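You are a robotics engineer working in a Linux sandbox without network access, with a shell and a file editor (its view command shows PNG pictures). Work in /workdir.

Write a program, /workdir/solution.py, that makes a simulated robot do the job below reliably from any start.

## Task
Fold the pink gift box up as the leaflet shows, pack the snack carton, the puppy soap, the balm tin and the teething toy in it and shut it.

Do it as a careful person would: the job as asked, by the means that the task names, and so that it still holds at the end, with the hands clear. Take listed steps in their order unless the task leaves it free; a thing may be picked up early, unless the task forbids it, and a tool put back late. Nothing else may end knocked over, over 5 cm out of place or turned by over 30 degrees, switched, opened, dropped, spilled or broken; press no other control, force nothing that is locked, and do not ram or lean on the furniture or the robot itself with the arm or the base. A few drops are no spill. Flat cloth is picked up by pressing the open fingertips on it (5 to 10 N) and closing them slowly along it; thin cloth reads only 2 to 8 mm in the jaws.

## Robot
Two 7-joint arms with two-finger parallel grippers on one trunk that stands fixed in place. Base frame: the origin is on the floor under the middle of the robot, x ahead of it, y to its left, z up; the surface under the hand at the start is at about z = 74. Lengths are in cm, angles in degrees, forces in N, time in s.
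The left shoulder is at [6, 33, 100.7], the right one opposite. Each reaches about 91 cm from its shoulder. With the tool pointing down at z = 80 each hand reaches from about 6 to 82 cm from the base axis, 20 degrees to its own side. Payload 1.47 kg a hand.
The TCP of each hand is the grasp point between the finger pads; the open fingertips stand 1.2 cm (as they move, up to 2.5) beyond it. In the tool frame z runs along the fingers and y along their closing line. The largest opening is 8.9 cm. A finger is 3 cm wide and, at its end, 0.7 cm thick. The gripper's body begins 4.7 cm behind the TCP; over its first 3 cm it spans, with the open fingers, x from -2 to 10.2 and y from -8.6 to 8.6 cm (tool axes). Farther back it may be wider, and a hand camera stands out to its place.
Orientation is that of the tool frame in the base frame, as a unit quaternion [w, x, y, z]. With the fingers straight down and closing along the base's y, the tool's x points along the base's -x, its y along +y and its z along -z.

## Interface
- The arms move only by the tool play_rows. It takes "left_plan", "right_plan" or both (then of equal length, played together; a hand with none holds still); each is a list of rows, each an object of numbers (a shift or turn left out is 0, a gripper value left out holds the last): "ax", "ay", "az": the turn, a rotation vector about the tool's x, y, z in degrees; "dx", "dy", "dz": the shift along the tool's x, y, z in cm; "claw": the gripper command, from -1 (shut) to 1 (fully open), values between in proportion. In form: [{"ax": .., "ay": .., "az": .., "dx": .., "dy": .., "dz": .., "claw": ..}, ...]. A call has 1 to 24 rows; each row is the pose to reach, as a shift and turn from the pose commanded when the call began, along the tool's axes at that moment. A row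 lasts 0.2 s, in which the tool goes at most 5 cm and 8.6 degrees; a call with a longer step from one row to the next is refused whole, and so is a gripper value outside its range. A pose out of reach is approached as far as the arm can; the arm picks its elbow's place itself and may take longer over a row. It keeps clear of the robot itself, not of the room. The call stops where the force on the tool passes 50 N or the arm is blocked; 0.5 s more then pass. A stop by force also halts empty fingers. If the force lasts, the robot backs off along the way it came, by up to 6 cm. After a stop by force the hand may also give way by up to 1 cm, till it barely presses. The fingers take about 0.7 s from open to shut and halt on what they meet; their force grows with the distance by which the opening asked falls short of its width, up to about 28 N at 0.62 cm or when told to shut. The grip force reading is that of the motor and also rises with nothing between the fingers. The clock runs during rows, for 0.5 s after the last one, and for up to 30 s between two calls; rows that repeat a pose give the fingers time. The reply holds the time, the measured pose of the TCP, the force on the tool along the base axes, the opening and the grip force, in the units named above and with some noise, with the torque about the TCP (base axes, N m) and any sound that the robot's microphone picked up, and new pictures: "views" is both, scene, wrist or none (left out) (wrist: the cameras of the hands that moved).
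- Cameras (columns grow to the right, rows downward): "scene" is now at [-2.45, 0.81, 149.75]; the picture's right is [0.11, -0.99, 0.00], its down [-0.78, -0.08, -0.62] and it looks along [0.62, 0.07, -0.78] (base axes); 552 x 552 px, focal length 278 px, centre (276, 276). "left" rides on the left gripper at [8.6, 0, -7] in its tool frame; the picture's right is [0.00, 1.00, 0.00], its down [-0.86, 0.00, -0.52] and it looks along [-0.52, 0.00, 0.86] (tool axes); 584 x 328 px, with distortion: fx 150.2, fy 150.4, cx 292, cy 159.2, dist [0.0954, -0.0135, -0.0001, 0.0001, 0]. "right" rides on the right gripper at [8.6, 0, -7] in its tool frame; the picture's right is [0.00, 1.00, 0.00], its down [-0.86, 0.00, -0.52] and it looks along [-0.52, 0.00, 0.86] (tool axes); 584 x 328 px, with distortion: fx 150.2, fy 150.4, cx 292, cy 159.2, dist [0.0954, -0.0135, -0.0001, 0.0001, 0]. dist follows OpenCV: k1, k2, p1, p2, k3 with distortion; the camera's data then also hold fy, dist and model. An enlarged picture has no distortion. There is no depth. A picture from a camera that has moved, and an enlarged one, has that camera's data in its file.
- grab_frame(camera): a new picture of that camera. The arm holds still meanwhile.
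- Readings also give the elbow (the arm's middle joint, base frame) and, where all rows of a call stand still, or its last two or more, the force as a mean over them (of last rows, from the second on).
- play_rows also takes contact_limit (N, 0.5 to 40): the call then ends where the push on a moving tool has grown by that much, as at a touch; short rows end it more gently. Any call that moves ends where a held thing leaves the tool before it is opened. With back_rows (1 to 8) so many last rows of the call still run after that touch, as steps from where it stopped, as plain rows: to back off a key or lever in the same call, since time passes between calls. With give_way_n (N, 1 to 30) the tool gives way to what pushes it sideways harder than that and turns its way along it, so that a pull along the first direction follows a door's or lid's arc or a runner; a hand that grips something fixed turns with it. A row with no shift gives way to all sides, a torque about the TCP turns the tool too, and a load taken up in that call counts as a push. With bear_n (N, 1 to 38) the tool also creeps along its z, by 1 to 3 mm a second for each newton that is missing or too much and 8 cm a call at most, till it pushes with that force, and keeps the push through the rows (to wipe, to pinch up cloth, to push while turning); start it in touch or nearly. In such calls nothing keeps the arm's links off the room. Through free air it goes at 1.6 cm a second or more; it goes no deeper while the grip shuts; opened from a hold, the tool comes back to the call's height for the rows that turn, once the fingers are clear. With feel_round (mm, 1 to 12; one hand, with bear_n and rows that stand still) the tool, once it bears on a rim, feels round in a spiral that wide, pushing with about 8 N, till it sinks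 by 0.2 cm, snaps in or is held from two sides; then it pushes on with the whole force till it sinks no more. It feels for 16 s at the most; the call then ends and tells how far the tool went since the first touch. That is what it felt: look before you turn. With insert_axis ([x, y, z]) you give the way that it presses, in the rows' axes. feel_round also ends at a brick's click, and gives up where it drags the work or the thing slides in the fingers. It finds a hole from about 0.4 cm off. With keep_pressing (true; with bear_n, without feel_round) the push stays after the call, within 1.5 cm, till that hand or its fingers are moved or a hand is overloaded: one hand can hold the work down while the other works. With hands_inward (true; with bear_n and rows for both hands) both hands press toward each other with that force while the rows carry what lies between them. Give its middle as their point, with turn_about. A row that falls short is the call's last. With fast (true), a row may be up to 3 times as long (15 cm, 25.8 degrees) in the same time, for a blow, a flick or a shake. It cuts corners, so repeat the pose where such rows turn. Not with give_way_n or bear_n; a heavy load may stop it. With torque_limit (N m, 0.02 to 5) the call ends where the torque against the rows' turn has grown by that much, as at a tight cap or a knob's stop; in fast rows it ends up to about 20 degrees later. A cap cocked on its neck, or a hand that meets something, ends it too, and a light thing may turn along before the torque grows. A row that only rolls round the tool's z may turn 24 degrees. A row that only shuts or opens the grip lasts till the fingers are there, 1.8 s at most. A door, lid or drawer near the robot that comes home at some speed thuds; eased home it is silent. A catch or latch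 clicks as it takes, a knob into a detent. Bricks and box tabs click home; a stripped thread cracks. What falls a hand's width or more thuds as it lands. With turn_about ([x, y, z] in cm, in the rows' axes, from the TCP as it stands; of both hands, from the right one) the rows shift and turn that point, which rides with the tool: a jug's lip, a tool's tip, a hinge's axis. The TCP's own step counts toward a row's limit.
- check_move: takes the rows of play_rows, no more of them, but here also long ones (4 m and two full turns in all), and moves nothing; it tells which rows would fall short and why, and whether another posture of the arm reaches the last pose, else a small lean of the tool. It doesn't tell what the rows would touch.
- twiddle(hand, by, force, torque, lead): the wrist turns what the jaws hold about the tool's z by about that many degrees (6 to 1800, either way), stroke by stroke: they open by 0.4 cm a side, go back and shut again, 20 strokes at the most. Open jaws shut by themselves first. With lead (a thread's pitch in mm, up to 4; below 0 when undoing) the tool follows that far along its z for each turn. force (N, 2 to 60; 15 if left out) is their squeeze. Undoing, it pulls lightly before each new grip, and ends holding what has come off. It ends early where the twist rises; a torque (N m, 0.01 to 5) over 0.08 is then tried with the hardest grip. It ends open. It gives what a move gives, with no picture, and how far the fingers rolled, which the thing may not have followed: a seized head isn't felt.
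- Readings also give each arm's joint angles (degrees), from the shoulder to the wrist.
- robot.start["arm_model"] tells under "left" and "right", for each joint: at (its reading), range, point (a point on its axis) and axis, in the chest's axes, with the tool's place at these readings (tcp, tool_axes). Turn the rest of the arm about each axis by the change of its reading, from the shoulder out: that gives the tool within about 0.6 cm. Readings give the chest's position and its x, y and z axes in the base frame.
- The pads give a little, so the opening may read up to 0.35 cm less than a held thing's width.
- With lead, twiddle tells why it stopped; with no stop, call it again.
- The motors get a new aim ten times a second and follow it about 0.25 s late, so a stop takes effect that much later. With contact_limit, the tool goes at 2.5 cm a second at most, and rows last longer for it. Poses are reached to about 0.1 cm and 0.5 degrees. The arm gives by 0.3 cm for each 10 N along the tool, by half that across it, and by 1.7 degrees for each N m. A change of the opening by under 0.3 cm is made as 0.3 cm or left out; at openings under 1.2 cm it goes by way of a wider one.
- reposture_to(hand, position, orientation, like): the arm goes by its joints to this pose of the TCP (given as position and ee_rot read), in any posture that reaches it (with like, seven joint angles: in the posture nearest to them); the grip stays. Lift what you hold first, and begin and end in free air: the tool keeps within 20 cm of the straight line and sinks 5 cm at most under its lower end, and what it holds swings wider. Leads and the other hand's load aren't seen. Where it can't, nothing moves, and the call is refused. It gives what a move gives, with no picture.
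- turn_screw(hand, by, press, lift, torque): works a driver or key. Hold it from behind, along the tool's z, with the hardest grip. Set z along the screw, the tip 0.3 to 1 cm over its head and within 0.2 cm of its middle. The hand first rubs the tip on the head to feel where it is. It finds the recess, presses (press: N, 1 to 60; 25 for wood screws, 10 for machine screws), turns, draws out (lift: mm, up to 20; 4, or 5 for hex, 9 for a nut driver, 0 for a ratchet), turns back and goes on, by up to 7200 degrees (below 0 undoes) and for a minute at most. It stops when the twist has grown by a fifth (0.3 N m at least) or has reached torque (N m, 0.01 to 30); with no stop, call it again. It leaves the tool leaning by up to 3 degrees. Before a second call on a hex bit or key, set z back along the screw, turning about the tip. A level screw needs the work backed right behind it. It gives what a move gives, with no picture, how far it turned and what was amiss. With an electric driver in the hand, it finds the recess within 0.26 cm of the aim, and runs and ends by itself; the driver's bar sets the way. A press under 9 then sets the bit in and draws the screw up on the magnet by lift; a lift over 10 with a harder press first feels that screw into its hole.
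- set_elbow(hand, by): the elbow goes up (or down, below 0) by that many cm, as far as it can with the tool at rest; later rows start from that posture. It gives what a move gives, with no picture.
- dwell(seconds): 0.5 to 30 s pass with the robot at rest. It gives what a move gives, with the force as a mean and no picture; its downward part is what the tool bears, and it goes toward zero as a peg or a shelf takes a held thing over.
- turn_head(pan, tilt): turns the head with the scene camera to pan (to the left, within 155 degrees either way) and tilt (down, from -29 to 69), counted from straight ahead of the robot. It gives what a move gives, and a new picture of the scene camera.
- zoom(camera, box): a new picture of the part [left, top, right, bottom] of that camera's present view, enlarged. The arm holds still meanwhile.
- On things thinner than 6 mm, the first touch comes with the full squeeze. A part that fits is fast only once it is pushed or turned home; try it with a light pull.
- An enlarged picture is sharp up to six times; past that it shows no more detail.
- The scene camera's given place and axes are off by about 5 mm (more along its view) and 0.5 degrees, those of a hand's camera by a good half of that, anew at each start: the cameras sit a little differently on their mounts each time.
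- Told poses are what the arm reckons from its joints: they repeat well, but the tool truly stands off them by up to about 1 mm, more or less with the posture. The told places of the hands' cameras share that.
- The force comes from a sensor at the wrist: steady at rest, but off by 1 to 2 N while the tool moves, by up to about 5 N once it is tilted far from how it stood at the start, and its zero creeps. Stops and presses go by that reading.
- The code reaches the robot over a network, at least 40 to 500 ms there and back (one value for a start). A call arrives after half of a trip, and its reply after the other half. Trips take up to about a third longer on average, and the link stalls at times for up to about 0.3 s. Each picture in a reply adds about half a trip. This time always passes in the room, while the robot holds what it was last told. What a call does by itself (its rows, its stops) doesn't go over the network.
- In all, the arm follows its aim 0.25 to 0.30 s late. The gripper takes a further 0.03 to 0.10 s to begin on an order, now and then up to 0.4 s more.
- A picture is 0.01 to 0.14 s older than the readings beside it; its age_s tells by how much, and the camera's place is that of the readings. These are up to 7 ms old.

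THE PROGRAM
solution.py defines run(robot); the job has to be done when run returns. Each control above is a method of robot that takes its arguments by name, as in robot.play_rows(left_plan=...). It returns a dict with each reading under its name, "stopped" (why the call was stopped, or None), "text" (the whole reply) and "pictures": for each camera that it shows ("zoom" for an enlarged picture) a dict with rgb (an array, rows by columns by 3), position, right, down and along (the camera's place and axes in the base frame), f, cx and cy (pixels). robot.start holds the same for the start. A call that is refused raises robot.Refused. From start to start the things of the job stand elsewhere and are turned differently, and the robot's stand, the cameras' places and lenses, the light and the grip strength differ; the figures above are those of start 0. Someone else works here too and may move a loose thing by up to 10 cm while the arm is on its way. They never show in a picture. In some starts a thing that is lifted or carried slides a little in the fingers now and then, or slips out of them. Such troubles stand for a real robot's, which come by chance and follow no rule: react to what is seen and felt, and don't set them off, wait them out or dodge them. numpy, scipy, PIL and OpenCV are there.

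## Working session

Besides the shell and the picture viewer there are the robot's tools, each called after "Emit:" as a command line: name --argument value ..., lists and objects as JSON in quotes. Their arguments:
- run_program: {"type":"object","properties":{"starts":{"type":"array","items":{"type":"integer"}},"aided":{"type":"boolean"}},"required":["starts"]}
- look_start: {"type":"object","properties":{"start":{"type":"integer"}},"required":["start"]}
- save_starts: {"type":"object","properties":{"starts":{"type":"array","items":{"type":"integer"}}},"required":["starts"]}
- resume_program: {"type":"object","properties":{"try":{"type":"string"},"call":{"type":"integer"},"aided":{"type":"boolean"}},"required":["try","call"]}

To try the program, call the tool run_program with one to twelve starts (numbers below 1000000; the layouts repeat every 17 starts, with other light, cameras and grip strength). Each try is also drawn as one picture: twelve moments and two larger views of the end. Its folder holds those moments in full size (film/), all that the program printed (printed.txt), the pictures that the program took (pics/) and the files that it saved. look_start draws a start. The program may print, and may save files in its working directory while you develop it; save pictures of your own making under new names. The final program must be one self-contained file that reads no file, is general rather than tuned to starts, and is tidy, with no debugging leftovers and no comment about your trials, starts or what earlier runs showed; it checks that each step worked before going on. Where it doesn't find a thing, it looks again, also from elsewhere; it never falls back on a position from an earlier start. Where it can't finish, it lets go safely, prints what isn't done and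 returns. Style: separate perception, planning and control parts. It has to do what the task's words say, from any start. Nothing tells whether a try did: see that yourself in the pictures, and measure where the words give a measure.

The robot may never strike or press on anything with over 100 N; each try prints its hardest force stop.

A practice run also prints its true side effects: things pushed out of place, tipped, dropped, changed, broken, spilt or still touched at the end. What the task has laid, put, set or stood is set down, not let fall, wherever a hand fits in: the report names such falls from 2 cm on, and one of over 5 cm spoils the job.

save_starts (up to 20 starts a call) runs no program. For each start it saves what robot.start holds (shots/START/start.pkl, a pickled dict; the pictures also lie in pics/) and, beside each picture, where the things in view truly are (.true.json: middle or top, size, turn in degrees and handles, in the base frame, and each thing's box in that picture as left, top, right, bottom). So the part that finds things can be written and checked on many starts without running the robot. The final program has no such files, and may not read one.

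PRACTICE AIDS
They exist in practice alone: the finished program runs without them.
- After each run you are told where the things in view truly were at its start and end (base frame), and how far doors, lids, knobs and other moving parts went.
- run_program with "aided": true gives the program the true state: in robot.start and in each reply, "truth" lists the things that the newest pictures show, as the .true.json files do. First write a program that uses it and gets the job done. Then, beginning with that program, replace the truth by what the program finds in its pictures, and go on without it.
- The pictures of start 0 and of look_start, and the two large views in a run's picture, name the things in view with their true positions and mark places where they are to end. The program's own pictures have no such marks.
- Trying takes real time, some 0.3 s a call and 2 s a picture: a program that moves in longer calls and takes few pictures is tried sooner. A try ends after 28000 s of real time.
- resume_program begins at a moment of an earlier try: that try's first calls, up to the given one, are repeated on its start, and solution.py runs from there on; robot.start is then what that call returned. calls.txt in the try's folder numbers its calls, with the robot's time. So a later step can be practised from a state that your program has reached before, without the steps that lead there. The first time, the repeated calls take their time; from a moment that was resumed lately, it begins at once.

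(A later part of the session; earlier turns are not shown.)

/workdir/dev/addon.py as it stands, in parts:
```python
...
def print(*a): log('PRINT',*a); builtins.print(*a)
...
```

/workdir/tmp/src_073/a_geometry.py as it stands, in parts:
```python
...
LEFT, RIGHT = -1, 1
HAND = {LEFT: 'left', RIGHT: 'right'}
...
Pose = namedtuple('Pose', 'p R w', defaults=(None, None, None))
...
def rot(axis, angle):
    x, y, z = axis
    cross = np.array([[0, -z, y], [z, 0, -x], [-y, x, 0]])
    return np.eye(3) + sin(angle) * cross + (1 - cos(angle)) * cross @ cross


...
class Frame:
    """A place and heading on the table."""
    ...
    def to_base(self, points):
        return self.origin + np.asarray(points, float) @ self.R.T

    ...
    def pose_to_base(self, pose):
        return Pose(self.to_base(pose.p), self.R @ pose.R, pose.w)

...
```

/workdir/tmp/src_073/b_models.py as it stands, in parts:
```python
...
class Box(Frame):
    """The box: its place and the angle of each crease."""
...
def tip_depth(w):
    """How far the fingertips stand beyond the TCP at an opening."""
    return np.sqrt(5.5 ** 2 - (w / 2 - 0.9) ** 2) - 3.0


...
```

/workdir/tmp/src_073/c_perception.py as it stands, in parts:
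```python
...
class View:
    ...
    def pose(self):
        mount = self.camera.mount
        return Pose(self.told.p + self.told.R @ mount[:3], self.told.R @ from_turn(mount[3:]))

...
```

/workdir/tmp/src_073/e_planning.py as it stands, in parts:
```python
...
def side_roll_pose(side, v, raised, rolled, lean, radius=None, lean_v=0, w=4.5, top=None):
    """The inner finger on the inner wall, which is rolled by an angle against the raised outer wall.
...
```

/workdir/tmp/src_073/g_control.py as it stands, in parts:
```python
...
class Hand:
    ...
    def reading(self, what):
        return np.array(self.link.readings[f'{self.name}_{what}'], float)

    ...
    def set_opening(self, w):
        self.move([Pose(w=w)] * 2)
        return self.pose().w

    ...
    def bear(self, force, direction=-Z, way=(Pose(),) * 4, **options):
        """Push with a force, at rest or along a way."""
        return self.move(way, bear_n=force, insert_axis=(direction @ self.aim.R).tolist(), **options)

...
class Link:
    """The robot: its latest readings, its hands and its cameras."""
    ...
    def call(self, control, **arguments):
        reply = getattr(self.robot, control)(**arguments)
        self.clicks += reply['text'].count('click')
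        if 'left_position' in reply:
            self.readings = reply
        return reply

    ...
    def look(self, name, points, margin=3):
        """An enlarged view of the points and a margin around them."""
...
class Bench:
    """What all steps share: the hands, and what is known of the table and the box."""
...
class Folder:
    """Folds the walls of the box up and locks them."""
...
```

```bash
cd /workdir && sed -n 1,240p src/e_planning.py; cat mk; ls dev; cat dev/x1*
```

```text
# ======================================================================================================
# Planning: where the box is worked on, and the hands' poses for each fold, in the box frame
# ======================================================================================================

EDGE_TO_MIDDLE = 2.0
DRAG_POINT, TURN_PER_CM = vec(0, 6, 0), 1.5
LID_HINGE = vec(0, HALF_WIDTH, WALL + HALF_CARD)
FLAP_AT_REST, WING_AT_REST, FLAP_ENTERS = 48, 95, 70


def plan_work_place(edge, clutter):
    """Where the blank juts over the table's edge as near to the right arm as the clutter allows."""
    room = np.vstack([BLANK.rim, [(23.5, v, 0) for v in range(-6, 4)]])
    places = [edge.moved(u, EDGE_TO_MIDDLE) for u in np.arange(2, -6.1, -0.5)]
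    return max(places, key=lambda place: min(2.5, clutter.distance(place.to_base(room)).min()))


def plan_slide(start, goal, edge, clutter):
    """The next place on the blank's way to the goal, round the clutter.

    Under two fingertips the blank only turns while it also slides, so a wide turn needs a detour.
    """
    first, last, turn = start.to_base(DRAG_POINT), goal.to_base(DRAG_POINT), wrap(goal.yaw - start.yaw)

    def frame(point, turned):
        return Frame(*(point - rot(Z, start.yaw + turned) @ DRAG_POINT)[:2], start.yaw + turned)

    def route(spot, rate):
        out, back = norm(spot - first), norm(last - spot)
        midway = np.clip(turn * out / (out + back + 1e-6), -rate * out, rate * out)
        final = midway + np.clip(turn - midway, -TURN_PER_CM * back, TURN_PER_CM * back)
        frames = [frame(first + (spot - first) * t, midway * t) for t in (0.25, 0.5, 0.75, 1)]
        frames += [frame(spot + (last - spot) * t, midway + (final - midway) * t) for t in (0.3, 0.6, 0.9)]
        gaps = clutter.distance(np.array([each.to_base(BLANK.rim[::4]) for each in frames])).min(axis=1)
        cost = (out + 1.1 * back + np.interp(abs(turn - final), [0.6, 1.2, 180], [0, 15, 550])
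                + 8 * (np.maximum(0, 2.5 - gaps) ** 2).sum())
        part = min(1, 12 / (out + 1e-6))
        return cost, frame(first + (spot - first) * part, midway * part)

    spots = [edge.to_base((u, v, 0)) for u in range(-12, 5, 4) for v in range(8, 21, 4)]
    routes = [route(spot, rate) for spot in spots if norm(spot - first) > 3 for rate in (TURN_PER_CM, 0)]
    return min(routes + [route(last, TURN_PER_CM)], key=lambda found: found[0])[1]


def leaning(toward_u, toward_v, camera):
    """Fingers down with the camera at a bearing, then the hand leant toward u and v by these angles."""
    upright = rot(Z, camera) @ np.diag([1.0, -1, -1])
    return from_turn(vec(-toward_v, toward_u, 0)) @ upright


def outward(side):
    return 90 - 90 * side


def tips_at(point, R, w=0, spot=(0, 0, 0)):
    """The pose that puts a spot of the hand, counted from between the fingertips, at a point."""
    return Pose(vec(*point) - R @ (vec(*spot) + tip_depth(w) * Z), R, w)


def touching_spot(R, corners, normal, softness=0.03):
    """Where the corners first meet a face with this normal."""
    height = corners @ R.T @ normal
    return np.average(corners, axis=0, weights=np.exp((height.min() - height) / softness))


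def tips_against(point, normal, R):
    """Shut fingertips that touch a panel over a point of its middle plane."""
    return tips_at(point + normal * (HALF_CARD - (tip_corners() @ R.T @ normal).min()), R)


def holding_pose(side, u, v, w=0):
    R = leaning(side * 25, 0, outward(side))
    return tips_at((side * u, v, 0.5), R, w, touching_spot(R, tip_corners(w), Z))


def back_lift_pose(box, angle, aside=0):
    """Left fingertips behind the far end of the lid, with the back wall at an angle.

    The fingers lie flat, or the card would slide off them; for a far box the hand swings toward the robot.
    Past upright they go down and inward: that seats the blank, and keeps them from hooking the flap's edge.
    """
    up, behind = vec(0, cos(angle), sin(angle)), vec(0, sin(angle), -cos(angle))
    swing = np.interp(box.origin[0], [47, 53], [0, 8]) * np.interp(angle, [30, 60], [1, 0])
    R = rot(Z, swing) @ leaning(-np.interp(angle, [8, 16, 35, 65, 120], [56, 71, 71, 55, 35]), 0, 90)
    inward = np.interp(angle, [88, 104], [0, 1.5])
    point = vec(inward - 5.5 - aside, HALF_WIDTH, HALF_CARD) + (19.2 - 2.2 * inward) * up
    return tips_against(point, behind, R)


def back_press_pose(angle, radius=4.6):
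    """Left fingertips on the outside of the back wall."""
    up, behind = vec(0, cos(angle), sin(angle)), vec(0, sin(angle), -cos(angle))
    R = leaning(-20, np.interp(angle, [80, 95, 110, 120, 150], [45, 33, 18, 8, 0]), 90)
    point = vec(-4.5, HALF_WIDTH, HALF_CARD) + radius * up + HALF_CARD * behind
    return tips_at(point, R, 0, touching_spot(R, tip_corners(), behind))


def front_wall_pose(box, angle):
    """The side of the right fingers on the outside of the front wall.

    For a box far to the left the hand also leans aside, to keep its wrist away from the left shoulder.
    """
    up, before = vec(0, -cos(angle), sin(angle)), vec(0, -sin(angle), -cos(angle))
    lean, overlap = np.interp(angle, [40, 120], [38, 28]), np.interp(angle, [0, 25, 50], [2.0, 1.5, 1.1])
    slant = max(0, 90 - lean - angle)
    point = (vec(5, -HALF_WIDTH, HALF_CARD) + up * (5.75 - overlap * cos(slant))
             + before * (HALF_CARD + overlap * sin(slant)))
    aside = np.interp(box.origin[1], [19, 26], [0, 16])
    return tips_at(point, rot(X, lean) @ leaning(aside, 0, 90), 0, (1.5, 0, 0))


def back_ear_pose(side, angle):
    """Shut fingertips low on the outside of a back ear."""
    along, normal = vec(side * cos(angle), -sin(angle), 0), vec(side * sin(angle), cos(angle), 0)
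    R = leaning(side * np.interp(angle, [0, 90, 115, 160], [30, 35, 27, 5]),
                np.interp(angle, [0, 40, 90, 115, 160], [15, 10, -10, -17, -25]), outward(side))
    radius = np.interp(angle, [40, 90], [4.8, 3.9])
    pose = tips_against(vec(side * EAR_HINGE, HALF_WIDTH, 0) + radius * along, normal, R)
    return shifted(pose, 0, 0, 0.6 - (tip_corners() @ R[2]).min())


def front_ear_pose(side, angle):
    """One finger on the outside of a front ear and the other before the front wall, to pinch both."""
    along, normal = vec(side * cos(angle), sin(angle), 0), vec(side * sin(angle), -cos(angle), 0)
    R = leaning(side * np.interp(angle, [0, 60, 120], [18, 12, 3]), np.interp(angle, [20, 90], [-7, 0]),
                outward(side))
    finger = np.sign(R[1, 1])
    corners = tip_corners(0, [finger])
    tip = 3.6 * along - R @ touching_spot(R, corners, normal, 0.35)
    tip += normal * (HALF_CARD - ((tip + corners @ R.T) @ normal).min())
    w = max(tip[1] + HALF_CARD + np.interp(angle, [95, 125], [1.8, 0]), 1.3)
    point = (side * EAR_HINGE + tip[0], tip[1] - HALF_WIDTH, np.interp(angle, [90, 125], [0.7, 2.0]))
    return tips_at(point, R, w, (0, finger * w / 2, 0))


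def side_wall_top(side, v, raised):
    return vec(side * (HALF_LENGTH + WALL * cos(raised)), v, HALF_CARD + WALL * sin(raised))


def side_roll_pose(side, v, raised, rolled, lean, radius=None, lean_v=0, w=4.5, top=None):
    """The inner finger on the inner wall, which is rolled by an angle against the raised outer wall.

    With no radius the finger's back pushes the panel's free edge; with no opening the outer finger
    rests on the outer wall.
    """
    def direction(angle):
        return vec(side * cos(angle), 0, sin(angle))

    if top is None:
        top = (np.interp(rolled, [0, 30, 115, 180], [0, 16, 105, 90]) if raised > 45
               else np.interp(rolled, [0, 30, 180], [0, 16, 170]))
    R = leaning(side * lean, lean_v, 90)
    finger = -side * np.sign(R[0, 1])
    crest, normal = side_wall_top(side, v, raised), direction(raised + rolled - 90)
    if radius is not None:
        spot = touching_spot(R, tip_corners(0, [finger]), normal, 0.05)
    elif raised + rolled + lean < 90:
        radius, spot = 5.57, vec(0, finger * 1.25, -2.2)
    else:
        radius, spot = 4.27, vec(0, finger * 1.25, -0.9)
    tip = (crest + WALL_TOP * direction(raised + top) + radius * direction(raised + rolled)
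           + HALF_CARD * normal - R @ spot)
    tip[1] = v
    if w is None:
        w = max((tip - crest) @ (finger * R[:, 1]) + HALF_CARD, 0.5)
    return tips_at(tip, R, w, (0, finger * w / 2, 0))


def side_raise_pose(side, v, raised, lean, lean_v):
    """The outer finger's pad under the top of the outer wall."""
    R = leaning(side * lean, lean_v, 90)
    return tips_at(side_wall_top(side, v, raised), R, 4.5, (0, side * np.sign(R[0, 1]) * 2.1, -1.2))


def side_pinch_pose(side):
    return tips_at((side * 8.5, -2, 3.2), leaning(0, -15, 90), 3)


def front_pinch_pose(side):
    return tips_at((side * 3.2, -HALF_WIDTH, 3.3), leaning(side * 8, 0, outward(side)), 2.4)


def with_lid(box, pose):
    """A pose planned for an upright lid, moved to where the lid stands."""
    turn = rot(X, box['back'] + box['lid'] - 90)
    hinge = vec(0, HALF_WIDTH + WALL * cos(box['back']), LID_HINGE[2])
    return Pose(hinge + turn @ (pose.p - LID_HINGE), turn @ pose.R, pose.w)


def flap_pose(angle, w=0):
    """The right hand gripping the tuck flap from its side."""
    turn = rot(X, angle)
    point = LID_HINGE + LID_LENGTH * Z + turn @ vec(4.2, 0, 2.4)
    return tips_at(point, turn @ leaning(70, 0, 0))._replace(w=w)


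def wing_pose(side, angle):
    """One pad on the outside of a wing and the other behind the lid, to pinch both."""
    R = leaning(side * 45, 0, outward(side))
    hinge = vec(side * WING_HINGE, HALF_WIDTH - np.interp(angle, [0, 30, 70, 110], [0, 0.6, 0.6, 0]), 13.2)
    radius = np.interp(angle, [0, 60, 110, 170], [3.6, 4.1, 4.1, 3.2])
    point = hinge + radius * vec(side * cos(angle), -sin(angle), 0)
    w = max(HALF_WIDTH + HALF_CARD - point[1] + np.interp(angle, [100, 130], [1.2, 0]), 1.3) * (angle < 170)
    return tips_at(point, R, w, (-1.4, -np.sign(R[1, 1]) * w / 2, 0))


def lid_grip_pose(lid, flap, lean, w=None, gap=0.1, radius=3.2):
    """The left hand astride the lid's front crease: one finger bends the flap in, one is on the lid."""
    R = leaning(-5, -lean, 180)
    finger = -np.sign(R[1, 1])
    crease = LID_HINGE + rot(X, lid) @ vec(3, 0, LID_LENGTH)
    _, flap_normal, flap_along = rot(X, lid + flap).T
    tip = crease + radius * flap_along
    tip += flap_normal * (HALF_CARD - (tip_corners(0, [finger]) @ R.T @ flap_normal).min())
    if w is None:
        lid_normal = rot(X, lid) @ Y
        w = (HALF_CARD + gap - (tip - crease) @ lid_normal) / (-finger * R[:, 1] @ lid_normal)
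    return tips_at(tip, R, w, (0, finger * w / 2, 0))


def lid_press_pose(lid):
    """The rear finger of the left hand on top of the lid, the other one well before the front wall."""
    R = leaning(-5, -13, 180)
    return tips_at(LID_HINGE + rot(X, lid) @ vec(3, HALF_CARD, 6.4), R, 8.6, (0, 4.3 * np.sign(R[1, 1]), 0))


def backstop_pose():
    """Right fingertips behind the back wall."""
    R = leaning(48, 14, 90)
    return tips_at((4, HALF_WIDTH + HALF_CARD, 2.3), R, 0, touching_spot(R, tip_corners(), Y))


# Where each good lies in the box: one layer, clear of the lid's wings and flap. The jaws close along u,
# at the bearing 'across' in the good's own frame (None: any). The hand pitches toward its camera, away
# from the open lid, and rolls away from the nearer side wall.
Slot = namedtuple('Slot', 'u v across width pitch roll')
SLOTS = {CARTON.name: Slot(3.3, 1.9, 90, 4.2, 22, -7), SOAP.name: Slot(-3.2, 3.4, 0, 6, 25, 10),
         TIN.name: Slot(-3.9, -1.2, None, 4.4, 14, 12), TOY.name: Slot(2.7, -3.5, 0, 7, 5, -9)}
BESIDE_BOX, LAYING_WRIST, JAW_PLAY = vec(26, -2, 0), -130, 1.6

#!/bin/bash
# mk            -> clean final solution;  mk x1 [x2..] -> with dev add-on and dev/x1.py
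cd /workdir; cat src/*.py > solution.py
if [ -n "$1" ]; then cat dev/addon.py >> solution.py; for f in "$@"; do cat dev/$f.py >> solution.py; done; fi
python3 -m py_compile solution.py && wc -l solution.py
addon.py
e01.py
e02.py
e03.py
e04.py
e05.py
e06.py
e07.py
e08.py
e09.py
e10.py
e11.py
e12.py
lib0.py
mk.sh
model.py
plan.py
st.py
state.py
x1.py
x2.py
x3.py
x4.py
x5.py
x6.py
x7.py
x8.py
run=guarded(run)
```

```bash
cd /workdir && cat dev/addon.py; echo ------; cat dev/x7.py; echo ------; cat dev/x8.py; echo -----; cat tmp/lg; echo ----; cat tmp/sm; echo
```

```text
# ---------------- dev add-on
import inspect, pickle, builtins, traceback, time
np.set_printoptions(precision=2, suppress=True, linewidth=200)
_LOG=open('log.txt','w'); _CL=open('detail.txt','w'); _PK=open('views.pkl','wb')
def log(*a): s=' '.join(map(str,a)); builtins.print(s,file=_LOG,flush=True); builtins.print('#',s,file=_CL,flush=True)
class D: n=0; T={}; A={}; bench=None; view=None; CLOSE=False
_NM={'front wall':'front','back wall':'back','lid':'lid','tuck flap':'flap'}
for s_ in('right','left'):
    for a_,b_ in(('front ear',)*2,('back ear',)*2,('outer wall','outer'),('wall top','top'),('inner wall','inner'),('lid wing','wing')): _NM[s_+' '+a_]=s_+' '+b_
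def short(n): return n if ' ' not in n else n[0].upper()+''.join(w[0] for w in n.split()[1:])
def caller():
    f=inspect.currentframe(); o=[]
    while f:
        if type(f.f_locals.get('self')).__name__ in('Bench','Folder','Packer','Closer') and f.f_code.co_name not in('move','shift','run','<lambda>','_track','roll','<genexpr>'): o.append(f.f_code.co_name)
        f=f.f_back
    return '.'.join(o[::-1])
_call0=Link.call
def _call(self,control,**k):
    try: r=_call0(self,control,**k)
    except self.robot.Refused as e: D.n+=1; log(D.n,caller(),'REFUSED',str(e)[:200]); raise
    D.n+=1; ch=[]
    if control=='zoom': D.pic=r['pictures']['zoom']
    for t in r.get('truth') or []:
        o=D.T.get(t['name']); D.T[t['name']]=t
        if 'now' in t:
            n=_NM[t['name'][14:]]
            if abs(t['now']-D.A.get(n,0))>1.4: ch.append('%s=%.0f'%(short(n),t['now'])); D.A[n]=t['now']
        elif o and 'centre' in t and (norm(vec(*o['centre'])-t['centre'])>.11 or o.get('tilt')!=t.get('tilt')): ch.append('%s(%s,%s,%s y%d t%s)'%(t['name'].split()[-1],*t['centre'],t['yaw'],t.get('tilt')))
    skip=('stops so far','t:','left_','right_','chest','head pan','left joints allow','right joints allow')
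    ex=' | '.join(l for l in r['text'].split('\n') if l and not l.startswith(skip)) if control!='zoom' else ''
    ex=ex.replace("the force on the tool changed by as much as was asked; the commanded pose now lies on the row's line, as far along as the tool got",'TOUCH').replace('; the commanded pose is now the measured one','')
    h='left' if 'left_plan' in k else 'right' if 'right_plan' in k else k.get('hand')
    if control!='zoom': builtins.print(D.n,caller(),*([h[0].upper(),'F%.0f,%.0f,%.0f'%tuple(r[h+'_ft_force']),'w%.2f'%r[h+'_width']] if h else [control]),*ch,*(['|'+','.join('%d'%q for q in r[h+'_joint angles'])] if h else []),file=_CL,flush=True)
    if ex: log(D.n,caller(),ex[:150])
    return r
Link.call=_call
_move0=Hand.move
def _move(self,way,*a,**k):
    way=list(way); goal=interpolate(self.aim,way,4,7.5)[-1]; ok=_move0(self,way,*a,**k); e=norm(self.pose().p-goal.p); er=norm(to_turn(self.pose().R.T@goal.R))
    if ok and 'bear_n' not in k and (e>1.2 or er>5): log(D.n,caller(),self.name,'SHORT %.1f cm %.0f deg'%(e,er),self.reading('joint angles').round())
    return ok
Hand.move=_move
_look0=Link.look
def _look(self,name,*a,**k):
    v=D.view=_look0(self,name,*a,**k); b=D.bench
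    pickle.dump(dict(pic={**D.pic,'rgb':cv2.imencode('.jpg',D.pic['rgb'],[cv2.IMWRITE_JPEG_QUALITY,96,cv2.IMWRITE_JPEG_SAMPLING_FACTOR,cv2.IMWRITE_JPEG_SAMPLING_FACTOR_444])[1]},n=D.n,who=caller(),name=name,hull=v.hull,cams={n:dict(c.__dict__) for n,c in self.cameras.items()},state=b and b.box and b.box.state,edge=b and b.edge and b.edge.place(),work=b and b.work and b.work.place(),truth=dict(D.T),hands={s:tuple(h.pose()) for s,h in self.hands.items()}),_PK); _PK.flush()
    return v
Link.look=_look
def boxerr(box):
    t=D.T.get('pink gift box')
    return 'e(%.2f %.2f %.1f)'%(*(box.origin[:2]-t['centre'][:2]),wrap(box.yaw-t['yaw'])) if t else ''
_track0=Bench.track
def _track(self,*u,**k):
    b=_track0(self,*u,**k); w=self.work or b; tr={_NM[n[14:]]:t['now'] for n,t in D.T.items() if 'now' in t}
    an=['%s=%.0f%s'%(short(n),b[n],'/%.0f'%tr[n] if n in tr else '') for n in BLANK.names[1:] if n in u or (n in tr and abs(tr[n]-b[n])>5 and n in b.loose_creases())]
    if D.CLOSE and u and 'ear' in u[0]:
        v=D.view; self.link.look('scene',b.outlines()[BLANK.names.index(u[0])],7); D.view=v
    log(D.n,caller(),'%.1f %.1f %.1f'%(*w.to_local(b.origin)[:2],wrap(b.yaw-w.yaw)),boxerr(b),'%.2f'%_ag0(b,D.view),*an)
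    return b
Bench.track=_track
_init0=Bench.__init__
def _init(self,*a): _init0(self,*a); D.bench=self
Bench.__init__=_init
_ag0=agreement
def agreement(box,view):
    a=_ag0(box,view)
    if a<.8: log(D.n,caller(),'NOFIT',view.camera.name,'%.2f'%a,boxerr(box))
    return a
_survey0=Bench.survey
def _survey(self):
    _survey0(self); log('edge %.1f %.1f work'%(self.edge.origin[0],self.edge.yaw),self.work.origin[:2],boxerr(self.box))
    cv2.imwrite('clutter.png',np.clip(self.clutter.distances*40,0,255).astype(np.uint8)[::-1,::-1])
Bench.survey=_survey
def print(*a): log('PRINT',*a); builtins.print(*a)
def guarded(f):
    def run(robot):
        try: f(robot)
        except Exception: log(traceback.format_exc()[-900:])
        log('END calls',D.n,'t',D.bench and D.bench.link.readings['t'])
    return run
_fg0=find_good
def find_good(good,view,*a):
    g=_fg0(good,view,*a); t=D.T.get(good.name)
    log(D.n,caller(),good.name.split()[1],*([g.on,D.bench.box.to_local(g.frame.origin)[:2]]+(['e',g.frame.origin[:2]-t['centre'][:2],'%.0f'%wrap(g.frame.yaw-t['yaw'],180)] if t else []) if g else ['NOT FOUND']))
    return g
_holds0=Packer.holds
def _holds(self): builtins.print('   grip',self.hand.reading('gripper_force'),self.hand.pose().w,file=_CL); return _holds0(self)
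Packer.holds=_holds
------

def setup(robot,box):
    robot.start['pictures']={n:robot.grab_frame(camera=n)['pictures'][n] for n in ('left','right','scene')}
    link=Link(robot); b=Bench(link); b.box=Box(dict(zip(('x','y','yaw'),box))); b.work=Frame(*box)
    for t in robot.start.get('truth') or []: D.T[t['name']]=t
    b.hands[LEFT].aim=b.hands[LEFT].aim._replace(w=0)
    return b,Folder(b)
def rep(b,*tag):
    g=lambda n:D.T.get('pink gift box '+n,{}).get('now'); t=D.T['pink gift box']
    builtins.print(*tag,'F',b.hands[LEFT].reading('ft_force'),g('back wall'),g('lid'),g('tuck flap'),t['centre'],t['yaw'])
------
def run(robot):
    b,f=setup(robot,(41.7,17.74,-91))
    def tl(): t=D.T['pink gift box']; return '%.1f/%.0fN'%(t['centre'][2]-74.2,norm(b.hands[LEFT].reading('ft_force')))
    for aside in (0.6,1.0,0.3,0,-0.5):
        b.move(LEFT,f.lid_end(23,aside))
        b.move(LEFT,*[f.lid_end(a,aside) for a in sweep(23,88,5)]); x=[tl()]
        for a in (93,98,104): b.move(LEFT,f.lid_end(a,aside)); x.append(tl())
        b.move(LEFT,*[f.lid_end(a,aside) for a in sweep(100,28,5)]); builtins.print(aside,*x,tl(),D.T['pink gift box']['centre'])
    b.move(LEFT,*[f.lid_end(a,.5) for a in sweep(23,130,5)]); rep(b)
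    down=[back_press_pose(128, r) for r in (14.5,12,8,4.6)]
    b.move(LEFT,*down,step=1.5); rep(b)
    b.move(LEFT, *map(back_press_pose, sweep(130, 160, 3))); f.wait(15); rep(b)
    b.move(LEFT, *map(back_press_pose, sweep(155, 130, 5)), *down[::-1], step=1.5); rep(b)
    for a in (120,110,104,98,92,86,72): b.move(LEFT,f.lid_end(a)); rep(b,a)
-----
#!/bin/bash
# lg run [from-line-pattern]
grep -v -e "left the tool" -e '^  ' -e '^$' /workdir/runs/$1/log.txt | cut -c1-${CUT:-140} | sed 's/slide_blank/sb/; s/stopped in row/row/; s/ (the readings are from after the stop)//'
----
#!/bin/bash
# sm NNN : short summary of each start of a run (only the unusual lines)
for d in /workdir/runs/$1_*; do echo "== $(basename $d)"; python3 - $d <<'P'
import sys,re,collections
seen=collections.Counter()
for l in open(sys.argv[1]+'/log.txt'):
    l=l.rstrip(); w=l.split()
    if not w or l.startswith('  '): continue
    who=w[1] if len(w)>1 else ''
    if 'left the tool' in l and not who.startswith('pack'): continue
    if 'NOFIT' in l or 'NOT FOUND' in l or 'out of reach' in l:
        k=l.split()[1]+l.split()[2]; seen[k]+=1
        if seen[k]>1: continue
    if 'TOUCH' in l and (who.endswith('touch_side_edge') or who=='pack.lay'): continue
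    m=re.search(r'SHORT ([\d.]+) cm (\d+)',l)
    if m and float(m[1])<2.6 and int(m[2])<6: continue
    if 'heard: click, click' in l and 'lock' in who: continue
    m=re.search(r'e\((\S+) (\S+) (\S+)\) (\S+)(.*)',l) or re.search(r'\d -?\d+\.\d -?\d+\.\d ()()() (\d\.\d\d)(.*)',l)
    if m and 'NOFIT' not in l:
        bad=m[1] and seen['cal'] and (max(abs(float(m[1])),abs(float(m[2])))>.25 or abs(float(m[3]))>1.1)
        if who.startswith('start_back'): seen['cal']=1
        if not bad:
            if who in('set_back_wall','set_front_wall','fold_ear','straighten_back_wall','fold_wing','fold_flap','shut_lid','start_back_wall','lock_side'): print(' '.join(x.split('/')[0] for x in m[5].split()[-1:]),end=' ')
            elif who.startswith('realign.fetch.pinch'): print('REALIGN',*w[2:5],end=' ')
            continue
    m=re.search(r' e \[ *(\S+) +(\S+) *\]',l)
    if m and max(abs(float(m[1])),abs(float(m[2])))<(.35 if 'approach' in who else .9): continue
    if not m and re.search(r'(board|box) \[',l): continue
    print('\n'+l[:130].replace('stopped in ','').replace(', approached as far as the arm can',''),end=' ')
print()
P
done | grep -v '^$'
```

```bash
cd /workdir && cat tmp/seq.py; python3 tmp/seq.py 073; python3 tmp/row.py 420 3 runs/073_start7003/pics/196_zoom.png runs/073_start7003/pics/204_zoom.png runs/073_start7003/pics/208_zoom.png; cat tmp/row.py
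```

```text
import sys,glob,json
for d in sorted(glob.glob(f'/workdir/runs/{sys.argv[1]}_*')):
    s=''
    for f in sorted(glob.glob(d+'/pics/*_zoom.json')):
        j=json.load(open(f)); s+='H' if j['position'][2]<140 else 'T' if j['f']<620 else '.'
    print(d.split('start')[1].ljust(6),s,sum('dwell' in l for l in open(d+'/calls.txt')))
7000   T.T.....HHH.T.......................HHH.HHHH.HHHH.HHHH.H........H 11
7001   T.T.....HHH.T.......................HHH.HHHH.HHHH.HHHH.H........H 11
7002   T.T.............HHH.T.........T...............HHH.HHHH.HHHH.HHHH.H........H 11
7003   T.T.....HHH.T..................... 8
7004   T.T.....HHH.T.......................HHH.HHHH.HHHHHHH.HHHH.H........H 11
7005   T.T................HHH.T.......................HHH.HHHHHHHHHHHHHHHHH.HHHH.HHHH.H........H 11
7006   T.T.....HHH.T.......................HHH.HHHH.HHHH.HHHH.H........H 11
7007   T.T.....HHH.T.......................HHH.HHHH.HHHH.HHHH.H........H 11
7008   T.T.....HHH.T.......................HHH.HHHH.HHHHH.HHHH.H.........H 12
7009   T.T.....HHH.T.......................HHH.HHHH.HHHH.HHHH.H........H 11
7010   T.T.........HHH.T.......................HHH.HHHH.HHHH.HHHH.H........H 11
7011   T.T.......HHH.T..........................HHH.HHHH.HHHH.HHHH.H........H 11
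import sys
from PIL import Image, ImageDraw
W=int(sys.argv[1]); cols=int(sys.argv[2]); fs=sys.argv[3:]
rows=(len(fs)+cols-1)//cols
S=Image.new('RGB',(W*cols,W*rows))
for i,f in enumerate(fs):
    im=Image.open(f).convert('RGB'); im.thumbnail((W,W)); ImageDraw.Draw(im).text((3,3),f[5:],fill=(0,0,255))
    S.paste(im,(W*(i%cols),W*(i//cols)))
S.save('tmp/s.png')
```

View /workdir/tmp/s.png

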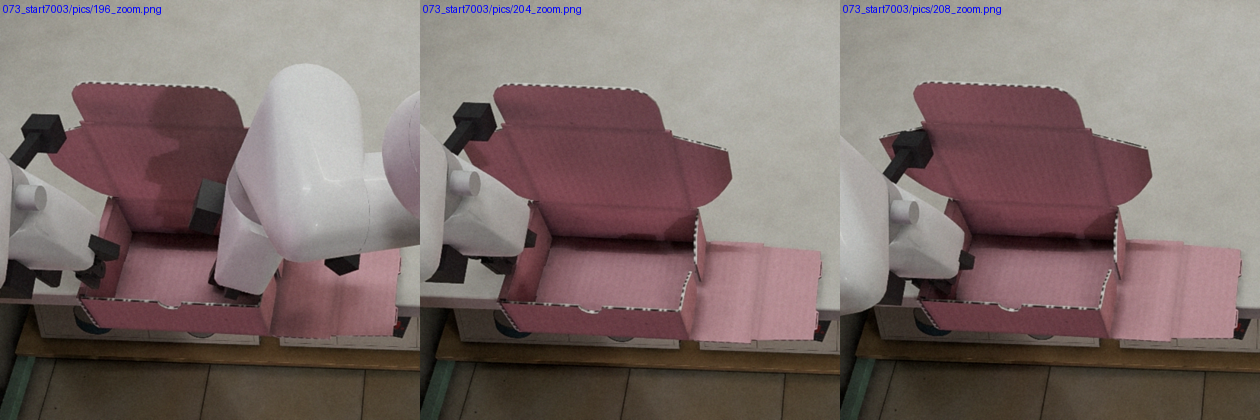

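```bash
cd /workdir && sed -n 1,246p src/b_models.py | head -150; cat src/h_run.py
```

```text
# ======================================================================================================
# Models: the box, the goods, the hands and the arms
# ======================================================================================================

HALF_CARD = 0.13
HALF_LENGTH, HALF_WIDTH = 8.83, 5.9
WALL, WALL_TOP, LID_LENGTH = 5.82, 0.66, 11.43
EAR_HINGE, WING_HINGE = 8.48, 7.75
SIDE_PARTS = ('outer', 'top', 'inner')

Panel = namedtuple('Panel', 'parent hinge axis outline')


def cut_blank():
    """The panels of the flat blank, parents first; a positive fold angle lifts a panel."""
    def both_halves(half):
        return half + [(-u, v) for u, v in half[::-1]]

    panels = {
        'floor': Panel(None, None, None, both_halves([(8.83, -5.9), (8.83, 5.9)])),
        'front': Panel('floor', -5.9 * Y, -X, both_halves(
            [(0.4, -10.6), (0.9, -11.0), (1.1, -11.65), (8.48, -11.65), (8.48, -5.9)])),
        'back': Panel('floor', 5.9 * Y, X, both_halves([(8.48, 5.9), (8.48, 11.73)])),
        'lid': Panel('back', 11.73 * Y, X, both_halves([(7.75, 11.73), (7.75, 23.16)])),
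        'flap': Panel('lid', 23.16 * Y, X, both_halves(
            [(7.25, 23.16), (7.25, 26.0), (6.95, 27.15), (6.1, 28.0), (4.95, 28.3)])),
    }
    ear = [(8.48, 6.05), (13.7, 6.1), (14, 6.45), (14, 9.85), (11.5, 11.25), (8.48, 11.45)]
    right_half = (
        ('front ear', 'front', [(u, -v) for u, v in ear[::-1]]),
        ('back ear', 'back', ear),
        ('outer', 'floor', [(8.83, -6), (14.65, -6), (14.65, 6), (8.83, 6)]),
        ('top', '{} outer', [(14.65, -5.65), (15.31, -5.62), (15.31, 5.62), (14.65, 5.65)]),
        ('inner', '{} top', [(15.31, -5.62), (20.9, -5.3), (20.9, 5.3), (15.31, 5.62)]),
        ('wing', 'lid', [(7.75, 12), (8.9, 12.15), (9.9, 12.8), (11.2, 14.4), (12.6, 16.8),
                         (12.6, 20.75), (7.75, 22.35)]),
    )
    for side, (name, parent, outline) in itertools.product(HAND, right_half):
        panels[f'{HAND[side]} {name}'] = Panel(parent.format(HAND[side]), side * outline[0][0] * X,
                                               -side * Y, [(side * u, v) for u, v in outline[::side]])
    return panels


class Blank:
    """The blank's panels, a map of them, and points along their edges."""

    CELL, REACH = 0.04, 30

    def __init__(self):
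        self.panels = cut_blank()
        self.names = list(self.panels)
        self.map = np.zeros([round(2 * self.REACH / self.CELL)] * 2, np.uint8)
        edges = []
        for index, panel in enumerate(self.panels.values()):
            corners = np.array(panel.outline, float)
            cv2.fillPoly(self.map, [self._cells(corners)], index + 1)
            for a, b in zip(corners, np.roll(corners, -1, axis=0)):
                count, (du, dv) = int(norm(b - a) / 0.4), unit(b - a)
                edges += [(*(a + (b - a) * (i + 0.5) / count), 0, dv, -du, 0, index) for i in range(count)]
        edges = np.array(edges)
        self.points, self.normals, self.owners = edges[:, :3], edges[:, 3:6], edges[:, 6].astype(int)
        parents = np.array([self.names.index(p.parent or 'floor') for p in self.panels.values()] + [-1])
        beyond = self.panel_at(self.points + 0.1 * self.normals)
        self.is_cut = (parents[self.owners] != beyond) & (parents[beyond] != self.owners)
        self.rim = self.points[beyond < 0]

    def _cells(self, points):
        cells = np.round((points[:, :2] + self.REACH) / self.CELL)
        return np.clip(cells, 0, len(self.map) - 1).astype(np.int32)

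    def panel_at(self, points):
        """Index of the panel at each point of the flat blank, or -1."""
        cells = self._cells(points)
        return self.map[cells[:, 1], cells[:, 0]].astype(int) - 1

    def carried_by(self, name):
        """Indices of a panel and of all that hang on it."""
        children = [child for child, panel in self.panels.items() if panel.parent == name]
        return [self.names.index(name)] + [i for child in children for i in self.carried_by(child)]


BLANK = Blank()


class Box(Frame):
    """The box: its place and the angle of each crease."""

    def __init__(self, state):
        super().__init__(state['x'], state['y'], state['yaw'])
        self.state = {**dict.fromkeys(BLANK.names[1:], 0.0), **state}
        frames = {'floor': (self.R, self.origin + HALF_CARD * Z)}
        for name in BLANK.names[1:]:
            panel = BLANK.panels[name]
            R, offset = frames[panel.parent]
            folded = R @ rot(panel.axis, self[name])
            frames[name] = (folded, offset + (R - folded) @ panel.hinge)
        self.panel_R, self.panel_offset = map(np.array, zip(*frames.values()))

    def __getitem__(self, name):
        return self.state[name]

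    def changed(self, changes):
        return Box({**self.state, **changes})

    def encloses(self, point):
        u, v, _ = self.to_local(point)
        return abs(u) < HALF_LENGTH - 1 and abs(v) < HALF_WIDTH - 0.5

    def loose_creases(self):
        """The creases that may spring: those of panels off the table, but for the sides."""
        lifted = {i for name in ('front', 'back') if abs(self[name]) > 2 for i in BLANK.carried_by(name)}
        return [BLANK.names[i] for i in sorted(lifted)]

    def turn(self, directions, owners):
        return np.einsum('nij,nj->ni', self.panel_R[owners], directions)

    def carry(self, points, owners):
        """Where points of the flat blank are now."""
        return self.turn(points, owners) + self.panel_offset[owners]

    def outlines(self):
        return [np.array(panel.outline) @ R[:, :2].T + offset
                for panel, R, offset in zip(BLANK.panels.values(), self.panel_R, self.panel_offset)]

    def depth(self, eye, rays):
        """How far each ray goes till it meets card."""
        nearest = np.full(len(rays), np.inf)
        for index, (R, offset) in enumerate(zip(self.panel_R, self.panel_offset)):
            start, along = (eye - offset) @ R, rays @ R
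            length = (np.sign(start[2]) * HALF_CARD - start[2]) / (along[:, 2] + 1e-9)
            hit = (length > 0) & (BLANK.panel_at(start + along * length[:, None]) == index)
            nearest[hit] = np.minimum(nearest, length)[hit]
        return nearest


# Goods are prisms over convex parts. Their colour is a range of hues and a least vividness, in the shade
# and in the light; a labelled one also has white parts, and parts of a pale hue where the light glares.
Good = namedtuple('Good', 'name parts height hues vividness labelled pale_hue')
Sighting = namedtuple('Sighting', 'good merit frame on')
SURFACES = {'table': TABLE, 'board': TABLE + 0.8, 'box': TABLE + 2 * HALF_CARD}


def oblong(length, width):
    return np.array([(1, 1), (-1, 1), (-1, -1), (1, -1)]) * (length / 2, width / 2)


def disc(radius, centre=(0, 0)):
    return np.array([(cos(angle), sin(angle)) for angle in range(0, 360, 15)]) * radius + centre


def run(robot):
    bench = Bench(Link(robot))
    steps = {'find the box': bench.survey, 'fold the box up': Folder(bench).run,
             'pack the goods': Packer(bench).run, 'shut the box': Closer(bench).run}
    for index, step in enumerate(steps.values()):
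        try:
            step()
        except (Unfinished, robot.Refused) as trouble:
            bench.let_go()
            print(f'Not done: {", ".join(list(steps)[index:])} ({trouble}).')
            return
    print('The gift box is folded, packed and shut.')
```

```bash
cd /workdir && cat > dev/x9.py <<'E'

def setup2(robot,side,local):
    robot.start['pictures']={n:robot.grab_frame(camera=n)['pictures'][n] for n in ('left','right','scene')}
    link=Link(robot); b=Bench(link); h=b.hands[side]; p=h.pose()
    Rb=p.R@local.R.T; yaw=np.degrees(np.arctan2(Rb[1,0],Rb[0,0])); o=p.p-rot(Z,yaw)@local.p
    st={'x':o[0],'y':o[1],'yaw':yaw,'back':90,'front':90}
    for s in('left','right'):
        for n in('front ear','back ear','outer','top','inner'): st[s+' '+n]=90
    b.box=Box(st); b.work=Frame(o[0],o[1],yaw)
    link.call('grab_frame',camera=HAND[side])
    t=D.T.get('pink gift box'); builtins.print('believed',o,round(yaw,1),'true',t and (t['centre'],t['yaw']))
    h.aim=h.aim._replace(w=local.w); b.hands[-side].aim=b.hands[-side].aim._replace(w=0)
    return b,Folder(b)
def rep2(b,side,*tag):
    s=HAND[side]; g=lambda n:D.T.get('pink gift box '+n,{}).get('now'); t=D.T.get('pink gift box',{}); h=b.hands[side]; p=b.pose(side)
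    builtins.print(*tag,'w%.2f'%p.w,'tip',p.p+p.R[:,2]*tip_depth(p.w),'F',h.reading('ft_force').round(),'Fo',b.hands[-side].reading('ft_force').round(),[g(s+' '+n) for n in('outer wall','wall top','inner wall','front ear','back ear')],g('front wall'),g('back wall'),t.get('centre'),t.get('yaw'),'c',b.link.clicks)
E
cat > dev/x10.py <<'E'
def run(robot):
    side=RIGHT
    bench,f=setup2(robot,side,side_roll_pose(side,-2.5,90,159,-2,4.8,-15,2.6,98))
    hand,lean=bench.hands[side],-2
    rep2(bench,side,'start')
    hand.set_opening(0); rep2(bench,side,'shut')
    for rock in (0, 4, 3, -5, 0):
        p, R, w = bench.pose(side)
        rock = -lean if w < 1.3 else rock
        lean += rock
        pivot, turn = p + R[:, 2] * tip_depth(w) + side * w / 2 * X, rot(Y, side * rock)
        rocked = bench.box.pose_to_base(Pose(pivot + turn @ (p - pivot), turn @ R))
        hand.bear(4, side * bench.box.R[:, 0], [rocked] * 4, turn=1.5); rep2(bench,side,'rock',rock)
    bench.link.look('right',bench.box.to_base(np.array([(8,-6,0),(8,6,6),(4,6,0)])),2)
    bench.link.look('left',bench.box.to_base(np.array([(8,-6,0),(8,6,6),(4,6,0)])),2)
E
./mk x1 x9 x10
```

```text
2046 solution.py
```

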